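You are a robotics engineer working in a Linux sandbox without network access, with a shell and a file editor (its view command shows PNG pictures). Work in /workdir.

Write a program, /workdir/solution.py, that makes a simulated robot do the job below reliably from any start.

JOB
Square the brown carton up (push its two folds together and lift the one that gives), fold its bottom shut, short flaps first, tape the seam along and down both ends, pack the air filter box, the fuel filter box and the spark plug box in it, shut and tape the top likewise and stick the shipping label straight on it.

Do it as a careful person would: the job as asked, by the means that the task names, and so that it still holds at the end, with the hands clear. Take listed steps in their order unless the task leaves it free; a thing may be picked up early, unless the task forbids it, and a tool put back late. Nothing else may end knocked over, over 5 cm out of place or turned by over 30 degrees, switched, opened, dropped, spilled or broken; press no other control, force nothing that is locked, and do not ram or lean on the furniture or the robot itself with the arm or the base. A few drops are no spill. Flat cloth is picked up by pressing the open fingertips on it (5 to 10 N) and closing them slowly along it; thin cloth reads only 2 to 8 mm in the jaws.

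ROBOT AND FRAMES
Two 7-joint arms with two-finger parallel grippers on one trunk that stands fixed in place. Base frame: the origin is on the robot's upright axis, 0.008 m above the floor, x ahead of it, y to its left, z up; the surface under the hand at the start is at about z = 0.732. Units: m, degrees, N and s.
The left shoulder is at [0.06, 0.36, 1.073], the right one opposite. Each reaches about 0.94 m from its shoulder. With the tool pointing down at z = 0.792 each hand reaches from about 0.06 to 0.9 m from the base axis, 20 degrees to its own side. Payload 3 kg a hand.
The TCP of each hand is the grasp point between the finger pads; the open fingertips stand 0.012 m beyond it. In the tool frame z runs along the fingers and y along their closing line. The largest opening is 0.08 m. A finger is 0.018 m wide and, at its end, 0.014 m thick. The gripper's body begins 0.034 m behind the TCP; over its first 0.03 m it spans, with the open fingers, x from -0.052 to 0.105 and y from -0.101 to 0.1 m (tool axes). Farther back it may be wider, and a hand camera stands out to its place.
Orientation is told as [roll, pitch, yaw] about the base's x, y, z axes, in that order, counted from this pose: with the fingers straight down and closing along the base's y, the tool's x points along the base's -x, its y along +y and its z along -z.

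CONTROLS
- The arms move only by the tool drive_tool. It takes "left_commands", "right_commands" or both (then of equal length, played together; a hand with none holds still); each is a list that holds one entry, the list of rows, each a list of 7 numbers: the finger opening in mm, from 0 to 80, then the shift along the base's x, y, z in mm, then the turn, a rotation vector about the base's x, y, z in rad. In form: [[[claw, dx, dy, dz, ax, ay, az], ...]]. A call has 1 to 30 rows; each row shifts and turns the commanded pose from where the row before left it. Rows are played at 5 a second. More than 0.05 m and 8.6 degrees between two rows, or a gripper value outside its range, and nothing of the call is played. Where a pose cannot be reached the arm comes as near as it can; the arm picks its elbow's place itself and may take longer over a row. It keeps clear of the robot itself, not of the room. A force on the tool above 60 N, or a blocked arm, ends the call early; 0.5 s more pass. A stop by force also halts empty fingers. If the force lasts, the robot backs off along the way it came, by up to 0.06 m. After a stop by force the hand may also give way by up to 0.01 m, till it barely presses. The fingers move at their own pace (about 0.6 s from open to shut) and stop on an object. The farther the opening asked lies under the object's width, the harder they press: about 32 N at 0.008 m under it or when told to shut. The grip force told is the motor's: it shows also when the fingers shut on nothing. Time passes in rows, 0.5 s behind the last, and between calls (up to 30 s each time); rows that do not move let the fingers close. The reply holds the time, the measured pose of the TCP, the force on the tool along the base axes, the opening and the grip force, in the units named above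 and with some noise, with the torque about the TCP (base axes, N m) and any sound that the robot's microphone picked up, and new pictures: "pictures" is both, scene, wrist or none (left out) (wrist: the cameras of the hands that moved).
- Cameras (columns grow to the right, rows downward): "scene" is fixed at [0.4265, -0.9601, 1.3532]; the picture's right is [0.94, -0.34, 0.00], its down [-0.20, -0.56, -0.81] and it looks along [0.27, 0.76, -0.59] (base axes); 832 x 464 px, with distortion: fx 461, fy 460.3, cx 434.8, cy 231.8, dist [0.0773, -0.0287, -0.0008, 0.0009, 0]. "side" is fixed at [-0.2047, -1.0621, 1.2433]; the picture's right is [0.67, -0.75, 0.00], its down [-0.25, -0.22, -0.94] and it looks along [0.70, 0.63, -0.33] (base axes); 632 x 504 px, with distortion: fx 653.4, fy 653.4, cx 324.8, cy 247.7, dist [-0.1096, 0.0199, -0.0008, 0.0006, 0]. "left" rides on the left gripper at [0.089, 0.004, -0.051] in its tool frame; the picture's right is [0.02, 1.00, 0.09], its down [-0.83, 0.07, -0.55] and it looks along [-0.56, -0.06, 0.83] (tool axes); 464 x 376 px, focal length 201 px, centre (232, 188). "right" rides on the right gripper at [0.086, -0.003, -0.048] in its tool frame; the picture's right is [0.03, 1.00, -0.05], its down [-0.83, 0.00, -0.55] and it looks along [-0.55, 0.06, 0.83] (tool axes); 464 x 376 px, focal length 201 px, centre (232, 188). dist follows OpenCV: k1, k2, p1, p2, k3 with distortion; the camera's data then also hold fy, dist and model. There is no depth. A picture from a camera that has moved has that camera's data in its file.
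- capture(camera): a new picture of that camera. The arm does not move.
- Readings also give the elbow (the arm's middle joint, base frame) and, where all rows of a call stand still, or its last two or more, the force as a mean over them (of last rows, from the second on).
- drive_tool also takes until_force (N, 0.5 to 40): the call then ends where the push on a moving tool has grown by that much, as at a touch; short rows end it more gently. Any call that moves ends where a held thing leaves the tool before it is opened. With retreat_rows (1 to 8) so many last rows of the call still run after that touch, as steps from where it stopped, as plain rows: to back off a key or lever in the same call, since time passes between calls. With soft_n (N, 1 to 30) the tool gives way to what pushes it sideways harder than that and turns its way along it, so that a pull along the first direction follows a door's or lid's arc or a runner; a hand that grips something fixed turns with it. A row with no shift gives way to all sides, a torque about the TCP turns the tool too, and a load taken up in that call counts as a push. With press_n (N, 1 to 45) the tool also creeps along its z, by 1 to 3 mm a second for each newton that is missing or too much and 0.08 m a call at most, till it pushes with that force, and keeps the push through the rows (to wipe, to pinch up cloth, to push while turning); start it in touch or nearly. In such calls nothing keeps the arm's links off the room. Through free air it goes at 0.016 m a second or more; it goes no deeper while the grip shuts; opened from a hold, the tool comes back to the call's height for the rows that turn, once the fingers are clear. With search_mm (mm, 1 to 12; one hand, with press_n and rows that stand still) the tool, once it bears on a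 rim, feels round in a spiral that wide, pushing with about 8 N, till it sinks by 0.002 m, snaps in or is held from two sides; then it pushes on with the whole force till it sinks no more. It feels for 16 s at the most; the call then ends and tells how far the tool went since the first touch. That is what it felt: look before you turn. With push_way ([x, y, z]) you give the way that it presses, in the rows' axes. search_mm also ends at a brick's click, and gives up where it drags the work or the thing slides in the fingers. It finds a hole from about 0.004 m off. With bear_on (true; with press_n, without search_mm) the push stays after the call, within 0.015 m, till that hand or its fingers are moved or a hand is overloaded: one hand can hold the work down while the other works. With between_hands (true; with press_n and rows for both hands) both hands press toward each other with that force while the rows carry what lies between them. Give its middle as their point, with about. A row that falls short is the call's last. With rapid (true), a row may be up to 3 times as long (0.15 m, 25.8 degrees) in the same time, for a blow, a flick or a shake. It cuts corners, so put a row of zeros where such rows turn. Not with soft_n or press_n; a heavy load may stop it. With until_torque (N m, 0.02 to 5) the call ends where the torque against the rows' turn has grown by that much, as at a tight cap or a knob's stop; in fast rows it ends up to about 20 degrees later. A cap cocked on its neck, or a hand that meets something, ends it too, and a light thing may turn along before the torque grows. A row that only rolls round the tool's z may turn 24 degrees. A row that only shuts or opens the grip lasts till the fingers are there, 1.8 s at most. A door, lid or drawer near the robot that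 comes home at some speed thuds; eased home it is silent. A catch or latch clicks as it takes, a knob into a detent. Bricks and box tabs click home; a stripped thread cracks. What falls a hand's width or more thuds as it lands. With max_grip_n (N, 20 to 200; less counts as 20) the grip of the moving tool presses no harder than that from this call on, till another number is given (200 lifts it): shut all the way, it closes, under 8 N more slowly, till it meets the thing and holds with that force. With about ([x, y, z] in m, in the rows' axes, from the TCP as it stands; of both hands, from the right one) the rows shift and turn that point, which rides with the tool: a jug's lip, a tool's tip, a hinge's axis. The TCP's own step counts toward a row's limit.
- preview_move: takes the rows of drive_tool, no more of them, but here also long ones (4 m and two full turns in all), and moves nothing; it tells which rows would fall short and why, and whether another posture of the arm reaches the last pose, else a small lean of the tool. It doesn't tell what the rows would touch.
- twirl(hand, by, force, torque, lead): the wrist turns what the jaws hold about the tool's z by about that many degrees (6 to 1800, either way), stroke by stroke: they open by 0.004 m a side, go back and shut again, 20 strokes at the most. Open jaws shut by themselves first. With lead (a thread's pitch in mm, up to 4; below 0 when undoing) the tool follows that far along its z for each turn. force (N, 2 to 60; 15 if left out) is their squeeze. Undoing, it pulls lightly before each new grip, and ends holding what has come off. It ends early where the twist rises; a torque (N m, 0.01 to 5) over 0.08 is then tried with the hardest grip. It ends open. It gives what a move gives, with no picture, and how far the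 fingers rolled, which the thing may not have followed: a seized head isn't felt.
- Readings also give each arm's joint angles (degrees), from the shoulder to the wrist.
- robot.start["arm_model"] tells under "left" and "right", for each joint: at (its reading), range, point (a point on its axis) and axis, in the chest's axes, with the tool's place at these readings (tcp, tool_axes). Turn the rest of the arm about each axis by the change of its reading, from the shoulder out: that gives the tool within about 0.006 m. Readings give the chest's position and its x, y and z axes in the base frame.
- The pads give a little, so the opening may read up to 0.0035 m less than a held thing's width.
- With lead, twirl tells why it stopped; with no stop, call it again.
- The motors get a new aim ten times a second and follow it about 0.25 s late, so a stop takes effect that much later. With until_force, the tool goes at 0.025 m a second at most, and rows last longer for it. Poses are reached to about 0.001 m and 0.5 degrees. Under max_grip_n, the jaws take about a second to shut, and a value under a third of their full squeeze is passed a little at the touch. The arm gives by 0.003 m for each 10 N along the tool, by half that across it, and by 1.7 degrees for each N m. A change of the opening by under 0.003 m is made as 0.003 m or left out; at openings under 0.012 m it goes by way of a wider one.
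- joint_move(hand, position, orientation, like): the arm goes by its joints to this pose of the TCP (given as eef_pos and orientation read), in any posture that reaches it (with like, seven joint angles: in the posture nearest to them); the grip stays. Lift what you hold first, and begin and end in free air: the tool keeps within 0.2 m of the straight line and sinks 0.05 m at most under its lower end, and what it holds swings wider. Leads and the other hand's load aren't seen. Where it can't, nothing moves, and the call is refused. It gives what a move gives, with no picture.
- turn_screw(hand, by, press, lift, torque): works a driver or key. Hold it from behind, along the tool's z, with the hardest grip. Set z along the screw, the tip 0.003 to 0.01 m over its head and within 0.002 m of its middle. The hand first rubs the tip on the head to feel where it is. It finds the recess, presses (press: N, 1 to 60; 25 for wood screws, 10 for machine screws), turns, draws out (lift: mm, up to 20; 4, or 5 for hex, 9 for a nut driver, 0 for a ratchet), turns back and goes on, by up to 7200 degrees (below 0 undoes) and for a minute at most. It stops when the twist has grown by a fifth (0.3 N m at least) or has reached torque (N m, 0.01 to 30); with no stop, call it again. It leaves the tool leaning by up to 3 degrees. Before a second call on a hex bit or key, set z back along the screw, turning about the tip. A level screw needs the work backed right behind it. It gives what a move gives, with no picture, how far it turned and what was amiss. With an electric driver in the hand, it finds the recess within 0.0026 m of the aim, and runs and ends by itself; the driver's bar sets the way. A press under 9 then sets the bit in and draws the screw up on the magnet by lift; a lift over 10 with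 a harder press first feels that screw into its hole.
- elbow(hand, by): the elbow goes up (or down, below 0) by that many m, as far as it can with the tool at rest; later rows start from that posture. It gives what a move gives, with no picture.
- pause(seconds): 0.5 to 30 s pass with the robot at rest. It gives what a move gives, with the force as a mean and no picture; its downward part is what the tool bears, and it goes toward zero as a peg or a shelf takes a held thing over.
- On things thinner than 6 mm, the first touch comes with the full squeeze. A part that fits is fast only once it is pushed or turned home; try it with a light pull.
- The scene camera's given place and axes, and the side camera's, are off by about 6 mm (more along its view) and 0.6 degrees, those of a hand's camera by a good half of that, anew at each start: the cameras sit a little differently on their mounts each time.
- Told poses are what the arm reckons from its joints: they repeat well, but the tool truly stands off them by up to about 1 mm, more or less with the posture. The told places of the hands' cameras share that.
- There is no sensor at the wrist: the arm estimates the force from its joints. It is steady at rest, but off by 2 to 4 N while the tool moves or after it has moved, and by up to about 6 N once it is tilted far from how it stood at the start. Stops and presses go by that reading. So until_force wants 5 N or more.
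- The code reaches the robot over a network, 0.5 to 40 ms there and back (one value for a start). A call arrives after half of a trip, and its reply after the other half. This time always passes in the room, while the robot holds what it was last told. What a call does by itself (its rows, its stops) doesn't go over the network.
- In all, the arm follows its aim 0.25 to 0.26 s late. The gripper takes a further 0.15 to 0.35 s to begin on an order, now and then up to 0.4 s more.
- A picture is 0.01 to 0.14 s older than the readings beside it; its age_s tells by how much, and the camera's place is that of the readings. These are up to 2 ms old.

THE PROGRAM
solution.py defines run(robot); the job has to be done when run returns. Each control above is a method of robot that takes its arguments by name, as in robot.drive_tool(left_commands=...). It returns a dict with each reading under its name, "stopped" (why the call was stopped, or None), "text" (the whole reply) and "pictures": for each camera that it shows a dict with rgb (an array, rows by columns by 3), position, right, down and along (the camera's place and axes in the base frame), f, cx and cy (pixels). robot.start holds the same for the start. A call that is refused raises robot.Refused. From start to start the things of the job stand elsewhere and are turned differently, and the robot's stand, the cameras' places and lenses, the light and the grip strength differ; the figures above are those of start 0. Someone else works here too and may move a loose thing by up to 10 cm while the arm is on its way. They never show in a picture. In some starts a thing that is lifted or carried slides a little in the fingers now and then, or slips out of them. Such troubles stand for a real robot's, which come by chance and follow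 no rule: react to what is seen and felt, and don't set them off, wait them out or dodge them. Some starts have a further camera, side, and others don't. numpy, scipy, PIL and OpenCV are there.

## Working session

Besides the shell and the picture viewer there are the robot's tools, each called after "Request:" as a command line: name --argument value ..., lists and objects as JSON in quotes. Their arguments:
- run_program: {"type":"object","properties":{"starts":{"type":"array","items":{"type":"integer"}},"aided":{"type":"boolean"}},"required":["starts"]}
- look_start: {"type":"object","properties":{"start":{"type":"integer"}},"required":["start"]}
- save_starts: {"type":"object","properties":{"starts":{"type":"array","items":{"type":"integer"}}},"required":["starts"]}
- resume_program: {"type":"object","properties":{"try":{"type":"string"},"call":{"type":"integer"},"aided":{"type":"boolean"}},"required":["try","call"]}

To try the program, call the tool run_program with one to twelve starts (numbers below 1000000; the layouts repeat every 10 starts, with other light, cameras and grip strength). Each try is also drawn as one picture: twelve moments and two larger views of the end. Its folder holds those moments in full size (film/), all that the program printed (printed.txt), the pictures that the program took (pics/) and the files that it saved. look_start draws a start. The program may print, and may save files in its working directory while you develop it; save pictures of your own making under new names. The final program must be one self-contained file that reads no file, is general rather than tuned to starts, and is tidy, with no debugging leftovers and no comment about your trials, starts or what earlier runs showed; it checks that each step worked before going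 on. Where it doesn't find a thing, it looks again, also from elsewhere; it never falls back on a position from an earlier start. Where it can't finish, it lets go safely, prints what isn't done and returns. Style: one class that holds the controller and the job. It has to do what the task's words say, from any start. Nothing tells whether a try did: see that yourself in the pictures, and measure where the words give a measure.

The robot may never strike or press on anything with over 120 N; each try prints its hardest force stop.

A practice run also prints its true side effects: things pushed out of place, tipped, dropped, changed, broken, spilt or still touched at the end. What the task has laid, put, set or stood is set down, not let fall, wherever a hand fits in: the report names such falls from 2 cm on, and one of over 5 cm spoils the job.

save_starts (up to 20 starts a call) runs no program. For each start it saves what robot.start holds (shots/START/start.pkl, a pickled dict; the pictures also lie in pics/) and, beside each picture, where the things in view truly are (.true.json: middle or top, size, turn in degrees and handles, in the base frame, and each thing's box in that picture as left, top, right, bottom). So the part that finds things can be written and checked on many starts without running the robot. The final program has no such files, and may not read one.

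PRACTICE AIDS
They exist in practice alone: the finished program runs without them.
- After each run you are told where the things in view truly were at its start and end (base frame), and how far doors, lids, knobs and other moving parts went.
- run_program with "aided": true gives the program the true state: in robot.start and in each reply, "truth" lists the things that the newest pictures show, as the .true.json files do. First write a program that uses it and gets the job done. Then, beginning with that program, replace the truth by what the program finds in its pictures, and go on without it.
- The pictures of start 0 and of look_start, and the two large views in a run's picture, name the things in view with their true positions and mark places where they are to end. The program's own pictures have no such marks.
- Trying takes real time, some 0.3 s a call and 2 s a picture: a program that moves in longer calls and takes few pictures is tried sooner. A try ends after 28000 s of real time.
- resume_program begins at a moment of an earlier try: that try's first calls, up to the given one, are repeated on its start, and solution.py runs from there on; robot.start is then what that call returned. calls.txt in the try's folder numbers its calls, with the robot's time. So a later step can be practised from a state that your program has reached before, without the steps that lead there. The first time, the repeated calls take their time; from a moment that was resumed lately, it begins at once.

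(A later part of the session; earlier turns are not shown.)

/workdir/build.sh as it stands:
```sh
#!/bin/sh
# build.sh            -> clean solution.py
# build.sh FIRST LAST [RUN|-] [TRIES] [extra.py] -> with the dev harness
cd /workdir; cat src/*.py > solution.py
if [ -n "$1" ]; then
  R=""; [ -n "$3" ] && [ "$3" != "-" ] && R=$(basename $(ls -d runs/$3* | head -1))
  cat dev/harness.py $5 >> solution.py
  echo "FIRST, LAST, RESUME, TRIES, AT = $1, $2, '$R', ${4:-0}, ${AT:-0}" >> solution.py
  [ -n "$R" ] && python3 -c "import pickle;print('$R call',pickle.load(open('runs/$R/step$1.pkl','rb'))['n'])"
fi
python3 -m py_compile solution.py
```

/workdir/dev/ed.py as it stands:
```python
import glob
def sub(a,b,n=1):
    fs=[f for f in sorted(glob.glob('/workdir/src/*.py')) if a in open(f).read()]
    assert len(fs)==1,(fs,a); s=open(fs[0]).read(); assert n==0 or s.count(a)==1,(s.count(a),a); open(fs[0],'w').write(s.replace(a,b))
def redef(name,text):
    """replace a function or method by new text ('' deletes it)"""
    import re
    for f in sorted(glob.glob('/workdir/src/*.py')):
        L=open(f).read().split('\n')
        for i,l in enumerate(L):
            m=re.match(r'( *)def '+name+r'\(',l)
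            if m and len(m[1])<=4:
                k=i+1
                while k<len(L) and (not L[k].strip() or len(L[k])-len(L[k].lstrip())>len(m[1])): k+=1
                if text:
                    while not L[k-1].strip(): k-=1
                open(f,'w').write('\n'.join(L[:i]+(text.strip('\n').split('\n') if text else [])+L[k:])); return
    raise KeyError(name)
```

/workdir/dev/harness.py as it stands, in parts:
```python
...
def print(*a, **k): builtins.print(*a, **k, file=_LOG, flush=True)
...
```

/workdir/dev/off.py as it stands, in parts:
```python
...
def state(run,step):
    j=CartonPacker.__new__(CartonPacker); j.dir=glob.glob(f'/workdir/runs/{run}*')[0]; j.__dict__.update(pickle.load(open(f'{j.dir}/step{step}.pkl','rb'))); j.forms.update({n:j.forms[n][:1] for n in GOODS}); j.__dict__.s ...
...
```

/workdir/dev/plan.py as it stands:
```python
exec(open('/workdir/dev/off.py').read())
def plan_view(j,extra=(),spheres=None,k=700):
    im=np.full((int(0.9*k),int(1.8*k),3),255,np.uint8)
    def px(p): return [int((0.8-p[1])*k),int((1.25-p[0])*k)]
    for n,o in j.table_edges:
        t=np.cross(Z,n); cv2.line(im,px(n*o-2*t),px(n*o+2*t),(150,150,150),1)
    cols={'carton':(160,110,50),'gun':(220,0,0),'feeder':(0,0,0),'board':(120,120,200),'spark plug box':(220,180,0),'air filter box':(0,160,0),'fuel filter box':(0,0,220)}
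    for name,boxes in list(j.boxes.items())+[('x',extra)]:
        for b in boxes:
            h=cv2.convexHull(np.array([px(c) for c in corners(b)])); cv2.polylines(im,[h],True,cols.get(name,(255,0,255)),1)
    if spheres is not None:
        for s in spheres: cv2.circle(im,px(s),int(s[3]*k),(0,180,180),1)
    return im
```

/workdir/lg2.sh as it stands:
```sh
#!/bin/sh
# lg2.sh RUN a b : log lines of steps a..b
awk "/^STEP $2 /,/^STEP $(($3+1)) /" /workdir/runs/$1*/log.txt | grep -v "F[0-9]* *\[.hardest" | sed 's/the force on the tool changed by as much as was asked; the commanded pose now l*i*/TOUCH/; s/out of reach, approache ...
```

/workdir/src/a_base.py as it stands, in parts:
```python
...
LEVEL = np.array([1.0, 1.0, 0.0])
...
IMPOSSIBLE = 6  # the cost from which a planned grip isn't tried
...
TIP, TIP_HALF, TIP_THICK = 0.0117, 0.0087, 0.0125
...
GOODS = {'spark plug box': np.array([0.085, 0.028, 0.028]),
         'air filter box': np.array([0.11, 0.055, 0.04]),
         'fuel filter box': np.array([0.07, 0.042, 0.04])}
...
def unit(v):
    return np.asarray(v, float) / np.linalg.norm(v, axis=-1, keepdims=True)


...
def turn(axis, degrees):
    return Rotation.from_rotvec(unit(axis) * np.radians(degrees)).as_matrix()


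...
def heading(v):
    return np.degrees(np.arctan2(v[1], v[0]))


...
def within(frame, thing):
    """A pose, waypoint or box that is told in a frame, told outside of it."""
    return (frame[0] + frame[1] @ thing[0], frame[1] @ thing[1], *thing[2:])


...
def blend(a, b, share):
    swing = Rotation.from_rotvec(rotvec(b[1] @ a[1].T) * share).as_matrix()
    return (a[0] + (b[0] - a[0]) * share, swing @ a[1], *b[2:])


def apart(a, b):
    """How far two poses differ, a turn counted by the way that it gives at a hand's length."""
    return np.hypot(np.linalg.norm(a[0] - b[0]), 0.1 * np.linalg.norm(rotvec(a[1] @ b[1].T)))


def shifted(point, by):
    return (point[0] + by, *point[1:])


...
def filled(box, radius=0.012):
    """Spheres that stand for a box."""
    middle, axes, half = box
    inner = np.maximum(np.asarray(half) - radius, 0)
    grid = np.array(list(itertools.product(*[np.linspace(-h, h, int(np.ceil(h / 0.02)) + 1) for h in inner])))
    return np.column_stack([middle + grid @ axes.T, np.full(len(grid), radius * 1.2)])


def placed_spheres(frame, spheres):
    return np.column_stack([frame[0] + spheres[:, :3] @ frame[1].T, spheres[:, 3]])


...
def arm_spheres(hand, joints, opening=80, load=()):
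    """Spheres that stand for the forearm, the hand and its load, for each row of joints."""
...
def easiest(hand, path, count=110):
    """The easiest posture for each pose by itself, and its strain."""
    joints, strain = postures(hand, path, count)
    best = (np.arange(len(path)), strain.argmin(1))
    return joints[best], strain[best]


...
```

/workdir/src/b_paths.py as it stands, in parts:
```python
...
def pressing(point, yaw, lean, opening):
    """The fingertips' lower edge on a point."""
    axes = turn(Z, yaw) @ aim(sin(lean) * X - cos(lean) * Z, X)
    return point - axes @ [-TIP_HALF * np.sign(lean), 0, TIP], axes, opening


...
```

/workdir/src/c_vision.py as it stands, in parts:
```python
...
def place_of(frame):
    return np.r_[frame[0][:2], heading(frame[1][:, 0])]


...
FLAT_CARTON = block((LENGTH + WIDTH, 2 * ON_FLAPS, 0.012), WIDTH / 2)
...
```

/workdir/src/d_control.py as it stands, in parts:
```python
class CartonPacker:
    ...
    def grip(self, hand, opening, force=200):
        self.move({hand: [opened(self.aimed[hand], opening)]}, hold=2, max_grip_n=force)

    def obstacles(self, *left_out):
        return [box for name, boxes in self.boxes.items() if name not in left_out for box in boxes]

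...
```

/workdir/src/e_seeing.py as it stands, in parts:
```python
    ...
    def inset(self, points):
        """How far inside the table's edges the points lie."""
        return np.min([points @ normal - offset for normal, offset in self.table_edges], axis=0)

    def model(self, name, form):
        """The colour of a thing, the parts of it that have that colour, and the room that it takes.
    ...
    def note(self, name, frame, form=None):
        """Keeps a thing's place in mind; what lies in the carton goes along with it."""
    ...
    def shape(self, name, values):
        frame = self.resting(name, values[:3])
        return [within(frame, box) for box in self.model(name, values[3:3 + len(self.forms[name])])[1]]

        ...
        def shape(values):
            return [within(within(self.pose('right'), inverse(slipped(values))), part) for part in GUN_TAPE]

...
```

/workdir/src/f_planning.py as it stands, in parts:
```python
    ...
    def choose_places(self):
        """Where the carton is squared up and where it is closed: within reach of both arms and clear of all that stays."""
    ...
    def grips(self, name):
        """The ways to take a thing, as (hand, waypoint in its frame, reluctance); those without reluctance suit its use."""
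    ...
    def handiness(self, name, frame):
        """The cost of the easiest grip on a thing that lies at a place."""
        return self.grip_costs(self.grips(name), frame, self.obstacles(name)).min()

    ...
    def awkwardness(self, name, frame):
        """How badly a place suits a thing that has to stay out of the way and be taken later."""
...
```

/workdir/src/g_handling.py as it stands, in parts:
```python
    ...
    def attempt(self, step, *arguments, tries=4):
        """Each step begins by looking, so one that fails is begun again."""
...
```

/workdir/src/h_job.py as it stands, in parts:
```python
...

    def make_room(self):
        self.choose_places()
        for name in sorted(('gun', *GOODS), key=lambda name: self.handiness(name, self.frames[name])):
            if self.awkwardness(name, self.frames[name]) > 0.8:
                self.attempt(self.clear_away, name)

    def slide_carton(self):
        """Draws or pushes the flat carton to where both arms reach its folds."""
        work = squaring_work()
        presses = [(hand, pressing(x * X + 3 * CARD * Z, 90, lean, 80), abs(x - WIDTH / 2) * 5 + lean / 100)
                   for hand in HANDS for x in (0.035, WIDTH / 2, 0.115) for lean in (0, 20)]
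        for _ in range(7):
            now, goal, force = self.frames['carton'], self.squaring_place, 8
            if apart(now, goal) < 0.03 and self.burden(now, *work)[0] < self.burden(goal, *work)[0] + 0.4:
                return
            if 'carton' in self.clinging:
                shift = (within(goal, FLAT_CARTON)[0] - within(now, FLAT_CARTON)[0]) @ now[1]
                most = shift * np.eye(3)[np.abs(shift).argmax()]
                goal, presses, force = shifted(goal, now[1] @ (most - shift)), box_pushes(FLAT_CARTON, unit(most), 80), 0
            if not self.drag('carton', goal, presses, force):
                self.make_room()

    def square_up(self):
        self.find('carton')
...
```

View /workdir/pics/o.png

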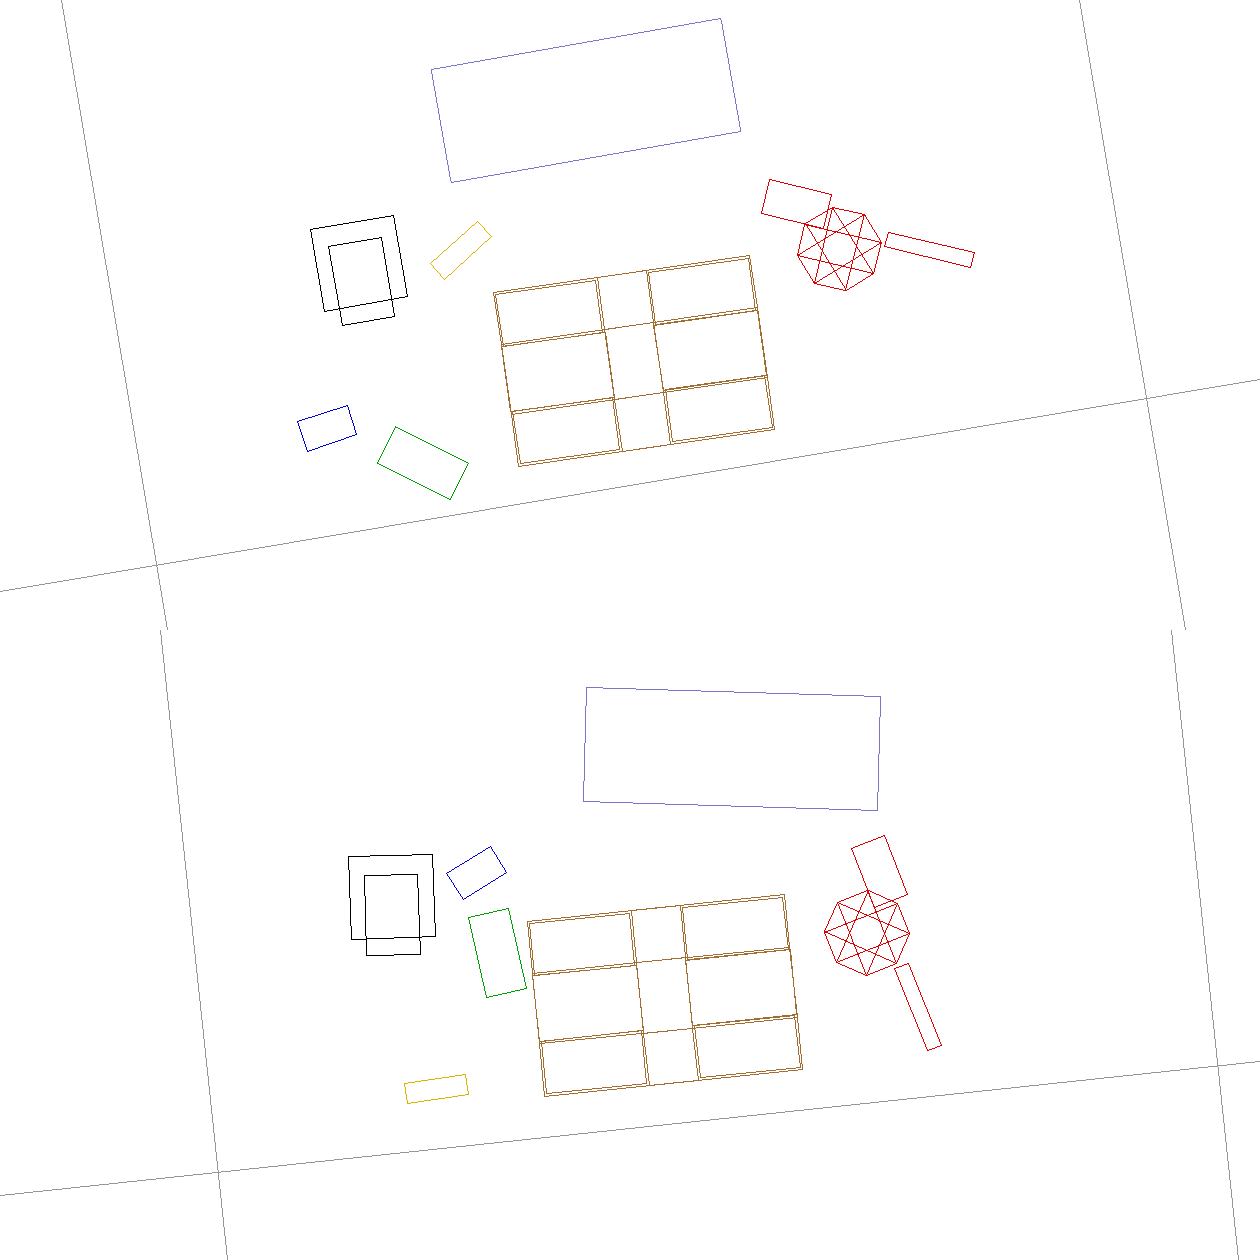

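```bash
cd /workdir && cat > /tmp/e.py <<'EOF'
exec(open('/workdir/dev/ed.py').read())
redef('clearance','''
def distances(spheres, boxes):
    """The distance from each sphere to the nearest box."""
    least = np.ones(np.shape(spheres)[:-1])
    for middle, axes, half in boxes:
        over = np.abs((spheres[..., :3] - middle) @ axes) - half
        distance = np.linalg.norm(np.maximum(over, 0), axis=-1) + np.minimum(over.max(-1), 0)
        least = np.minimum(least, distance - spheres[..., 3])
    return least


def clearance(spheres, boxes):
    return distances(spheres, boxes).min(initial=1)
''')
redef('grip_costs','''
    def grip_costs(self, grips, frame, obstacles):
        """How hard each grip is for a thing that lies at a place."""
        costs = np.array([reluctance for *_, reluctance in grips], float)
        for hand, opening in {(hand, grip[2]) for hand, grip, _ in grips}:
            rows = np.flatnonzero([(grip[0], grip[1][2]) == (hand, opening) for grip in grips])
            joints, strain = easiest(hand, [shifted(within(frame, grips[i][1]), rise * Z) for rise in (0, 0.05) for i in rows], 60)
            costs[rows] += strain.reshape(2, -1).max(0)
            reached = np.flatnonzero(np.isfinite(costs[rows]))
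            spheres = arm_spheres(hand, joints[reached], opening)
            descent = spheres + np.outer(np.linspace(0, 0.1, 4), [0, 0, 1, 0])[:, None, None]
            room = np.minimum(distances(descent, obstacles).min((0, 2)), (spheres[:, :-4, 2] - spheres[:, :-4, 3]).min(1) - self.table)
            costs[rows[reached]] += (np.maximum(0.01 - room, 0) / 0.01) ** 2 + IMPOSSIBLE * (room < -0.009)
        return costs
''')
redef('box_pushes','''
def box_pushes(box, way, opening=0):
    """The ways to push a box from behind, square to one of its sides: with both fingers, or with one of the open jaws round it."""
    if np.abs(way).max() < 0.99:
        return []
    rear = (box[0] - way * box[2]) * LEVEL + (box[2][2] - 0.003) * Z
    stances = [(rear - 0.021 * way, yaw, opening) for yaw in range(0, 360, 180 if opening else 15)]
    if np.abs(way) @ box[2] < 0.032:
        stances += [(rear - 0.008 * way + 0.04 * turn(Z, skew) @ way, skew + side, 80) for skew in range(-30, 31, 15) for side in (-90, 90)]
    return [(hand, pressing(point, heading(way) + yaw, lean, opening), lean / 100)
            for hand in HANDS for point, yaw, opening in stances for lean in (0, 20, 32, 42)]
''')
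redef('handy_place','''
    def handy_place(self, name, presses):
        """A place near by where a thing can be gripped, and the best of presses(way) to slide it there."""
        now, own, others = self.frames[name], filled(self.model(name, self.forms[name])[2][0]), self.obstacles(name)

        def cost(slide):
            goal, usable = slide
            way = np.vstack([placed_spheres(blend(now, goal, share), own) for share in (0.4, 0.7, 1)])
            room = min(clearance(way, others), self.inset(way[:, :3]).min())
            return (min(max(self.handiness(name, blend(now, goal, share)) for share in (0.8, 1)), 4 * IMPOSSIBLE * goal[0][0])
                    + 3 * apart(now, goal) + (max(0.02 - room, 0) / 0.012) ** 2
                    + sum(self.grip_costs(usable, frame, others) for frame in (now, goal)).min())

        slides = []
        for way in (turn(Z, yaw) @ X for yaw in range(0, 360, 15)):
            choices = presses(way)
            costs = self.grip_costs(choices, now, others)
            usable = [choices[i] for i in np.argsort(costs)[:16] if costs[i] < IMPOSSIBLE]
            slides += [(within(now, (far * way, np.eye(3))), usable) for far in (0.04, 0.07, 0.1, 0.14, 0.2) if usable]
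        return min(slides, key=cost, default=(now, []))
''')
EOF
python3 /tmp/e.py && cat > dev/pc.py <<'EOF'
exec(open('/workdir/dev/plan.py').read())
for L in map(int,sys.argv[1:]):
    j=state(f'109_start10{L}',1)
    try: j2=state(f'109_start10{L}',2)
    except FileNotFoundError: j2=j
    for name in GOODS:
        h=j.handiness(name,j.frames[name])
        if h<0.8: continue
        k=state(f'109_start10{L}',1)
        for o in GOODS:
            if j.handiness(o,j.frames[o])<h: k.note(o,j2.frames[o])
        h=k.handiness(name,k.frames[name])
        if h<0.8: continue
        box=k.model(name,k.forms[name])[2][0]
        for kind in (box_presses,box_pushes):
            t=time.time(); goal,pr=k.handy_place(name,lambda way: kind(box,way))
            c=sum(k.grip_costs(pr,f,k.obstacles(name)) for f in (k.frames[name],goal))
            b=pr[c.argmin()] if len(pr) else None
            print(L,name[:5],f'h {h:.1f}',kind.__name__,place_of(k.frames[name]),'->',place_of(goal),f'h {k.handiness(name,goal):.2f}',b and f'cost {c.min():.2f} {b[0]} open {b[1][2]} z {within(goal,b[1])[1][:,2].round(2)}',f'{time.time()-t:.1f}s')
EOF
python3 dev/pc.py 0 1 2 3 4 5 6 7 8 9
```

```text
0 spark h 12.9 box_presses [   0.693   -0.001 -102.765] -> [   0.647   -0.089 -102.765] h 0.00 cost 0.01 right open 0 z [ 0.  0. -1.] 5.5s
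0 spark h 12.9 box_pushes [   0.693   -0.001 -102.765] -> [   0.662   -0.138 -102.765] h 0.00 cost 0.12 right open 0 z [ 0.  0. -1.] 0.7s
3 fuel  h 3.5 box_presses [  0.793   0.191 -70.952] -> [  0.73    0.221 -70.952] h 0.00 cost 0.00 left open 0 z [ 0.  0. -1.] 4.5s
3 fuel  h 3.5 box_pushes [  0.793   0.191 -70.952] -> [  0.77    0.257 -70.952] h 0.00 cost 0.13 left open 0 z [ 0.  0. -1.] 0.5s
6 fuel  h 11.4 box_presses [  0.796   0.106 -20.515] -> [  0.755   0.049 -20.515] h 0.00 cost 0.00 left open 0 z [ 0.  0. -1.] 4.4s
6 fuel  h 11.4 box_pushes [  0.796   0.106 -20.515] -> [  0.771   0.041 -20.515] h 0.00 cost 0.45 left open 0 z [ 0.12  0.32 -0.94] 0.5s
7 spark h 13.5 box_presses [  0.893   0.141 -47.705] -> [  0.693   0.151 -47.705] h 0.00 cost 1.10 left open 0 z [ 0.39  0.36 -0.85] 3.7s
7 spark h 13.5 box_pushes [  0.893   0.141 -47.705] -> [  0.863   0.114 -47.705] h 2.17 cost 1.29 left open 80 z [ 0.24 -0.47 -0.85] 0.4s
8 fuel  h inf box_presses [  0.883  -0.199 -73.329] -> [  0.813  -0.201 -73.329] h 0.00 cost 0.43 right open 0 z [ 0.34  0.01 -0.94] 3.8s
8 fuel  h inf box_pushes [  0.883  -0.199 -73.329] -> [  0.816  -0.219 -73.329] h 0.01 cost 0.97 right open 80 z [ 0.39 -0.36 -0.85] 0.5s
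9 fuel  h 18.3 box_presses [  0.903   0.119 -57.572] -> [  0.871   0.057 -57.572] h 0.14 cost 1.07 left open 0 z [ 0.53  0.02 -0.85] 3.5s
9 fuel  h 18.3 box_pushes [  0.903   0.119 -57.572] -> [  0.937   0.14  -57.572] h inf cost 19.61 left open 0 z [ 0.64  0.2  -0.74] 0.2s
```

```bash
cd /workdir && cat > /tmp/a.py <<'EOF'
exec(open('/workdir/dev/plan.py').read())
for run,name in (('109_start109','fuel filter box'),('109_start107','spark plug box')):
    j=state(run,1); j2=state(run,2)
    for o in GOODS:
        if o!=name: j.note(o,j2.frames[o])
    box=j.model(name,j.forms[name])[2][0]; now=j.frames[name]
    pr=[p for p in box_pushes(box,-Y) if p[0]=='left']
    c=j.grip_costs(pr,now,j.obstacles(name))
    for i in np.argsort(c)[:8]:
        h,g,r=pr[i]; p=within(now,g); q,s=easiest(h,[p,shifted(p,0.05*Z)],60)
        if not np.isfinite(c[i]): continue
        S=arm_spheres(h,q[:1],g[2])[0]; d=distances(S,j.obstacles(name))
        print(g[2],p[0],'head %.0f'%heading(p[1][:,2]),r,round(c[i],2),s,d.min().round(3),d.argmin(),(S[:-4,2]-S[:-4,3]).min()-j.table)
EOF
python3 /tmp/a.py; ./lg2.sh 109_start109 1 1 | head -40; grep -n "FEEDER_BODY\|^def squaring_work\|PEELING_ROOM" src/c_vision.py src/b_paths.py
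```

```text
80 [0.894 0.115 0.772] head -58 0.42 14.52 [0.893 0.128] -0.017 16 0.03410489542045858
80 [0.909 0.1   0.772] head -28 0.42 17.93 [1.249 0.077] -0.022 6 0.03410489542045869
80 [0.9   0.106 0.772] head -43 0.42 18.05 [1.363 0.618] -0.022 6 0.0341048954204588
80 [0.875 0.137 0.764] head -63 0.32 0.89 [0.23 0.12] 0.004 16 0.03949191565801735
80 [0.898 0.118 0.764] head -18 0.32 1.4 [0.312 0.001] 0.001 6 0.03949191565801746
80 [0.881 0.129 0.764] head -48 0.32 1.58 [0.778 0.659] 0.003 6 0.03949191565801757
80 [0.889 0.122 0.764] head -33 0.32 1.66 [0.443 0.122] 0.001 6 0.03949191565801835
80 [0.873 0.139 0.764] head -63 0.42 2.24 [0.006 0.001] -0.003 16 0.0279237878411569
80 [0.896 0.119 0.764] head -18 0.42 2.54 [0.033 0.001] -0.004 6 0.0279237878411569
80 [0.879 0.131 0.764] head -48 0.42 3.34 [0.025 0.045] -0.007 6 0.0279237878411569
80 [0.887 0.124 0.764] head -33 0.42 4.01 [0.489 0.107] -0.008 6 0.02792378784115701
STEP 1 making room (call 42, t 78, cpu 16)
 [46] spark v[44, 46] [0.89] [ 0.596 0.176 -83.24 ] [1.05] 
 [49] spark v[49] [1.0] [ 0.595 0.176 -83.378] [1.06] 
 [61] release spa 29.8 gap 29.8 F 4.7
 [64] spark v[64] [1.0] [ 0.588 0.288 -83.181] [1.06] 
 [68] air fi v[66, 68] [1.0] [ 0.788 0.089 -167.47 ] [1.06] 
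 [71] air fi v[71] [0.9] [ 0.789 0.089 -167.493] [1.06] 
 [85] release air 58.5 gap 58.7 F 4.3
 [88] air fi v[88] [0.93] [ 0.732 0.36 -167.613] [1.06] 
 [92] fuel f v[90, 92] [0.99] [ 0.902 0.119 -57.358] [1.06] 
 [92] drag fue to [ 0.867 0.059 -57.358]
 [94] fuel f v[94] [1.0] [ 0.903 0.12 -57.166] [1.06] 
 [104] fuel f v[104] [0.0, 1.0, 0.62] [ 0.903 0.112 -57.506] [1.06] 
 [104] drag fue to [ 0.703 0.112 -57.506]
 [106] fuel f v[106] [1.0] [ 0.903 0.112 -57.345] [1.06] 
 [115] fuel f v[115] [0.0, 0.0, 0.0] NOT FOUND
 [119] fuel f v[117, 119] [0.0, 0.84, 0.0] [ 0.902 0.102 -56.751] [1.07] 
 [119] drag fue to [ 0.762 0.102 -56.751]
 [121] fuel f v[121] [1.0] [ 0.902 0.103 -56.24 ] [1.07] 
 [130] fuel f v[130] [0.0, 1.0, 0.41] [ 0.902 0.098 -56.121] [1.06] 
 [130] drag fue to [ 0.762 0.098 -56.121]
 [132] fuel f v[132] [1.0] [ 0.902 0.098 -55.91 ] [1.06] 
 [141] fuel f v[141] [0.0, 0.98, 0.43] [ 0.901 0.09 -55.334] [1.06] 
 [141] drag fue to [ 0.873 0.062 -55.334]
 [143] fuel f v[143] [1.0] [ 0.902 0.091 -55.05 ] [1.06] 
 [152] fuel f v[152] [0.24, 1.0, 0.69] [ 0.902 0.085 -53.924] [1.06] 
 [152] drag fue to [ 0.874 0.056 -53.924]
 [154] fuel f v[154] [1.0] [ 0.901 0.084 -53.92 ] [1.07] 
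 [163] fuel f v[163] [0.46, 1.0, 0.71] [ 0.901 0.059 -48.852] [1.06] 
STEP 2 drawing the carton near (call 163, t 258, cpu 31)
src/c_vision.py:58:FEEDER_BODY = block(FEEDER, LABEL_OVERHANG)
src/c_vision.py:60:PEELING_ROOM = block((0.17, 0.07, 0.1), -LABEL[0] / 2 - 0.085)
src/c_vision.py:68:def squaring_work():
```

```bash
cd /workdir && cat > /tmp/e.py <<'EOF'
exec(open('/workdir/dev/ed.py').read())
redef('box_pushes','''
def box_pushes(box, way, opening=0):
    """The ways to push a box from behind, square to one of its sides: with both fingers, or with one of the open jaws round it."""
    if np.abs(way).max() < 0.99:
        return []
    rear, height, jaws = ((box[0] - way * box[2]) * LEVEL, turn(Z, heading(way))), 2 * box[2][2], 2 * np.abs(way) @ box[2] + 0.024
    pushes = [(pressing(-0.021 * X + (height / 2 - 0.003) * Z, yaw, lean, opening), lean / 100)
              for yaw in range(0, 360, 180 if opening else 15) for lean in (0, 20, 32, 42)]
    for tilt in (0, np.degrees(np.arctan2(height - 0.015, jaws + TIP_THICK))) if jaws < 0.08 else ():
        pushes += [(within((-0.011 * X + (height - 0.012) * Z, turn(Z, skew) @ turn(Y, tilt)), pressing(jaws / 2 * X, yaw, lean, 1000 * jaws)),
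                    (lean + tilt + abs(skew)) / 100) for skew in (-15, 0, 15) for yaw in (-90, 90) for lean in (0, 20, 32, 42)]
    return [(hand, within(rear, push), reluctance) for hand in HANDS for push, reluctance in pushes]
''')
EOF
python3 /tmp/e.py; python3 /tmp/a.py; python3 dev/pc.py 7 8 9
```

```text
68.17285245916574 [0.907 0.109 0.772] head -16 0.6554892733364585 2.01 [1.322 0.188] 0.008 6 0.032043025042054585
68.17285245916574 [0.905 0.11  0.772] head -23 0.7554892733364585 2.78 [1.17  0.195] 0.001 6 0.026125462702802915
68.17285245916574 [0.9   0.116 0.772] head -31 0.5054892733364585 3.99 [0.587 0.152] -0.007 16 0.03204302504205525
68.17285245916574 [0.897 0.122 0.772] head -31 0.5354892733364585 12.64 [1.415 0.217] -0.012 16 0.0365402828368786
68.17285245916574 [0.899 0.118 0.772] head -38 0.6054892733364585 13.32 [0.065 0.   ] -0.016 16 0.02612546270280236
68.17285245916574 [0.901 0.119 0.784] head -58 0.42 17.9 [1.627 0.205] -0.021 16 0.04613958706768084
68.17285245916574 [0.896 0.124 0.772] head -46 0.6554892733364585 19.12 [0.144 0.003] -0.025 16 0.03204302504205525
68.17285245916574 [0.895 0.127 0.772] head -53 0.7554892733364585 26.1 [0.139 0.004] -0.034 16 0.026125462702802915
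53.70716813583976 [0.897 0.133 0.764] head -14 0.5952424230535861 0.77 [0.099 0.026] 0.007 6 0.03451848848805361
53.70716813583976 [0.891 0.138 0.764] head -29 0.4452424230535861 1.12 [0.658 0.422] 0.009 6 0.03451848848805361
53.70716813583976 [0.886 0.144 0.764] head -44 0.5952424230535861 1.29 [0.016 0.015] 0.002 16 0.03451848848805317
53.70716813583976 [0.888 0.141 0.764] head -32 0.47524242305358605 1.58 [1.107 0.446] 0.014 16 0.03914929035371639
53.70716813583976 [0.889 0.14  0.764] head -34 0.5452424230535861 2.26 [0.006 0.008] -0.003 6 0.027000603568360537
53.70716813583976 [0.893 0.136 0.764] head -17 0.325242423053586 2.55 [2.228 0.71 ] 0.022 6 0.039149290353716504
53.70716813583976 [0.895 0.134 0.764] head -19 0.695242423053586 2.56 [0.085 0.022] -0.003 6 0.027000603568360648
53.70716813583976 [0.885 0.146 0.764] head -49 0.695242423053586 3.47 [0.007 0.002] -0.007 16 0.02700060356836076
7 spark h 13.5 box_presses [  0.893   0.141 -47.705] -> [  0.693   0.151 -47.705] h 0.00 cost 1.10 left open 0 z [ 0.39  0.36 -0.85] 3.9s
7 spark h 13.5 box_pushes [  0.893   0.141 -47.705] -> [  0.863   0.114 -47.705] h 2.17 cost 1.37 left open 53.70716813583978 z [ 0.55 -0.13 -0.83] 0.4s
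8 fuel  h inf box_presses [  0.883  -0.199 -73.329] -> [  0.813  -0.201 -73.329] h 0.00 cost 0.43 right open 0 z [ 0.34  0.01 -0.94] 4.1s
8 fuel  h inf box_pushes [  0.883  -0.199 -73.329] -> [  0.816  -0.219 -73.329] h 0.01 cost 0.72 right open 63.73004216060171 z [ 0.29  0.01 -0.96] 0.5s
9 fuel  h 18.3 box_presses [  0.903   0.119 -57.572] -> [  0.871   0.057 -57.572] h 0.14 cost 1.07 left open 0 z [ 0.53  0.02 -0.85] 3.4s
9 fuel  h 18.3 box_pushes [  0.903   0.119 -57.572] -> [  0.819   0.065 -57.572] h 0.11 cost 3.44 left open 68.17285245916574 z [ 0.57 -0.16 -0.8 ] 0.3s
```

```bash
cd /workdir && cat > /tmp/e.py <<'EOF'
exec(open('/workdir/dev/ed.py').read())
redef('make_room','''
    def clear_work_area(self):
        for name in sorted(('gun', *GOODS), key=lambda name: self.handiness(name, self.frames[name])):
            if self.awkwardness(name, self.frames[name]) > 0.8:
                self.attempt(self.clear_away, name)

    def make_room(self):
        self.choose_places()
        self.clear_work_area()
''')
sub('''box_pushes(FLAT_CARTON, unit(most), 80), 0
''','''box_pushes(FLAT_CARTON, unit(most), 80), 0
                if self.grip_costs(presses, now, self.obstacles('carton')).min() > 1.5:
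                    self.swept = np.vstack([self.swept, np.r_[within(now, presses[0][1])[0], 0.08]])
                    self.clear_work_area()
''')
sub("4 * IMPOSSIBLE * goal[0][0])","30 * np.linalg.norm(goal[0][:2]))")
EOF
python3 /tmp/e.py; sed -n 55,110p src/c_vision.py; ./build.sh 1 2 109_start107 4
```

```text
            *[(GUN_ROLL, turn(Z, a), np.array([0.056, 0.023, GUN_HEIGHT])) for a in range(0, 180, 45)]]
LABEL_SHEET, HANGING_LABEL = block(LABEL + 0.0002 * Z), block((0.08, LABEL[1], 0.1), -0.017, base=-0.1)
WAITING_LABEL = shifted(LABEL_SHEET, (FEEDER[2] - 0.0005) * Z)
FEEDER_BODY = block(FEEDER, LABEL_OVERHANG)
LABEL_PLACE = 0.025 * Y + 2 * LID * Z, np.eye(3)
PEELING_ROOM = block((0.17, 0.07, 0.1), -LABEL[0] / 2 - 0.085)
BOARD_FACE = within((0 * X, turn(Y, 30)), block((0.004, 0.42, 0.32)))
FLAT_CARTON = block((LENGTH + WIDTH, 2 * ON_FLAPS, 0.012), WIDTH / 2)


# ---------------------------------------------------------------- the room that work takes
# Each is told by its outermost poses, the spheres round what is moved, and the box that the table has to bear.

def squaring_work():
    folds = {'left': [at_fold(-1, 15, x, 0.0035) for x in (-0.145, -0.1)],
             'right': [at_fold(1, 15, 0.28, 0.007)] + [at_lifted_fold(angle, 0, 0) for angle in (50, 90, 135)]}
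    clamp = clamping_paths(X, ON_END, [(ON_SIDE * Z, 20, 0.03), (ON_SIDE * Z, 20, -0.01), (0.17 * Z, 0, 0)])
    return joined(folds, clamp), filled(block((0.49, 2 * ON_FLAPS, 0.03), 0.02)), block((LENGTH + WIDTH, 0.17, 0), WIDTH / 2)


def closing_work():
    paths = [clamping_paths(-Y, ON_SIDE, [(ON_FLAPS * Z, 45, 0.03), (0.185 * Z, 0, 0), (ON_END * Z, -45, 0.03),
                                          (ON_END * Z - 0.035 * X, 60, 0.03), (0.087 * Z, -30, 0.03)])]
    crosswise = 0 * X, turn(Z, -QUARTER_TURN)
    paths.append(placed(crosswise, clamping_paths(X, ON_END, [(0.17 * Z, -50, 0), (ON_FLAPS * Z, -70, 0.03)])))
    pinch = pinching_paths(ON_FLAPS, (0, 0), 0, 0)
    paths += [pinch, placed(crosswise, pinch)]
    stowing = shifted(packing_poses('spark plug box', 'left', 0.01)[-1], 0.012 * X)
    paths.append({'left': [within(stowing, box_grip(GOODS['spark plug box'], 1))]})
    room = [within((0 * X, turn(Z, -yaw)), block((2 * ON_END, 2 * ON_SIDE, 0.02), base=0.03)) for yaw in np.linspace(0, QUARTER_TURN, 4)]
    for middle in (ON_FLAPS, LID):
        guns = [gun_at(middle, *stage) for stage in ((0.153, 0.08, 96), (0.145, -0.05, 96), (0.02, 0.009, 96), (-0.05, 0.006, 40),
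                                                     (-0.131, 0, 40), (-0.122, -0.045, 40), (-0.15, -0.045, 58))]
        room += [within(guns[1], box) for box in GUN_BODY[1:3]]
        paths += [long_flap_paths(middle, [(-0.012, 0.09, 20), pulling_out(85), (0.09, 0.018, 45), pushing_in(100)]),
                  short_flap_paths(middle, [(0, 0.085, 0.008), (0, 0.05, 0.008), (90, 0.03, 0), (160, 0.03, 0)]),
                  {'right': [within(gun, gun_grip()) for gun in guns], 'left': [on_lid(middle, -0.08, 0, 0), on_lid(middle, 0.04, 0.05, 0, 26)]}]
    return joined(*paths), np.vstack([filled(box) for box in room]), block((LENGTH, WIDTH, 0))


def flipping_work():
    return {'right': flipping_path()}, filled(block((0.34, 0.17, 0.06), 0.1)), block((0.42, 0.17, 0), 0.06)


def labelling_work():
    paths = placed(LABEL_PLACE, {hand: [*laying_path(SIDE[hand]), pressing(0.04 * X, 0, 0, 0)] for hand in HANDS})
    clamp = clamping_paths(-Y, ON_SIDE, [(0.08 * Z, 0, gap) for gap in (0.03, -0.008)])
    return joined(paths, clamp), filled(block((LENGTH, WIDTH, 0.05))), block((LENGTH, WIDTH, 0))


# ---------------------------------------------------------------- pictures
# A view is a picture with its camera's pose, its tones (warmth, greenness, lightness) and the mask of
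# what the robot doesn't hide. Maps lie on the table's plane.

CELL = 0.004
GRID = np.stack(np.meshgrid(np.arange(0.3, 1.3, CELL), np.arange(-1.2, 0.7, CELL), [0.0], indexing='ij'), -1)[:, :, 0]
109_start107 call 34
```

```bash
cd /workdir && ./build.sh 0 23 - 4
```

```text
(no output)
```

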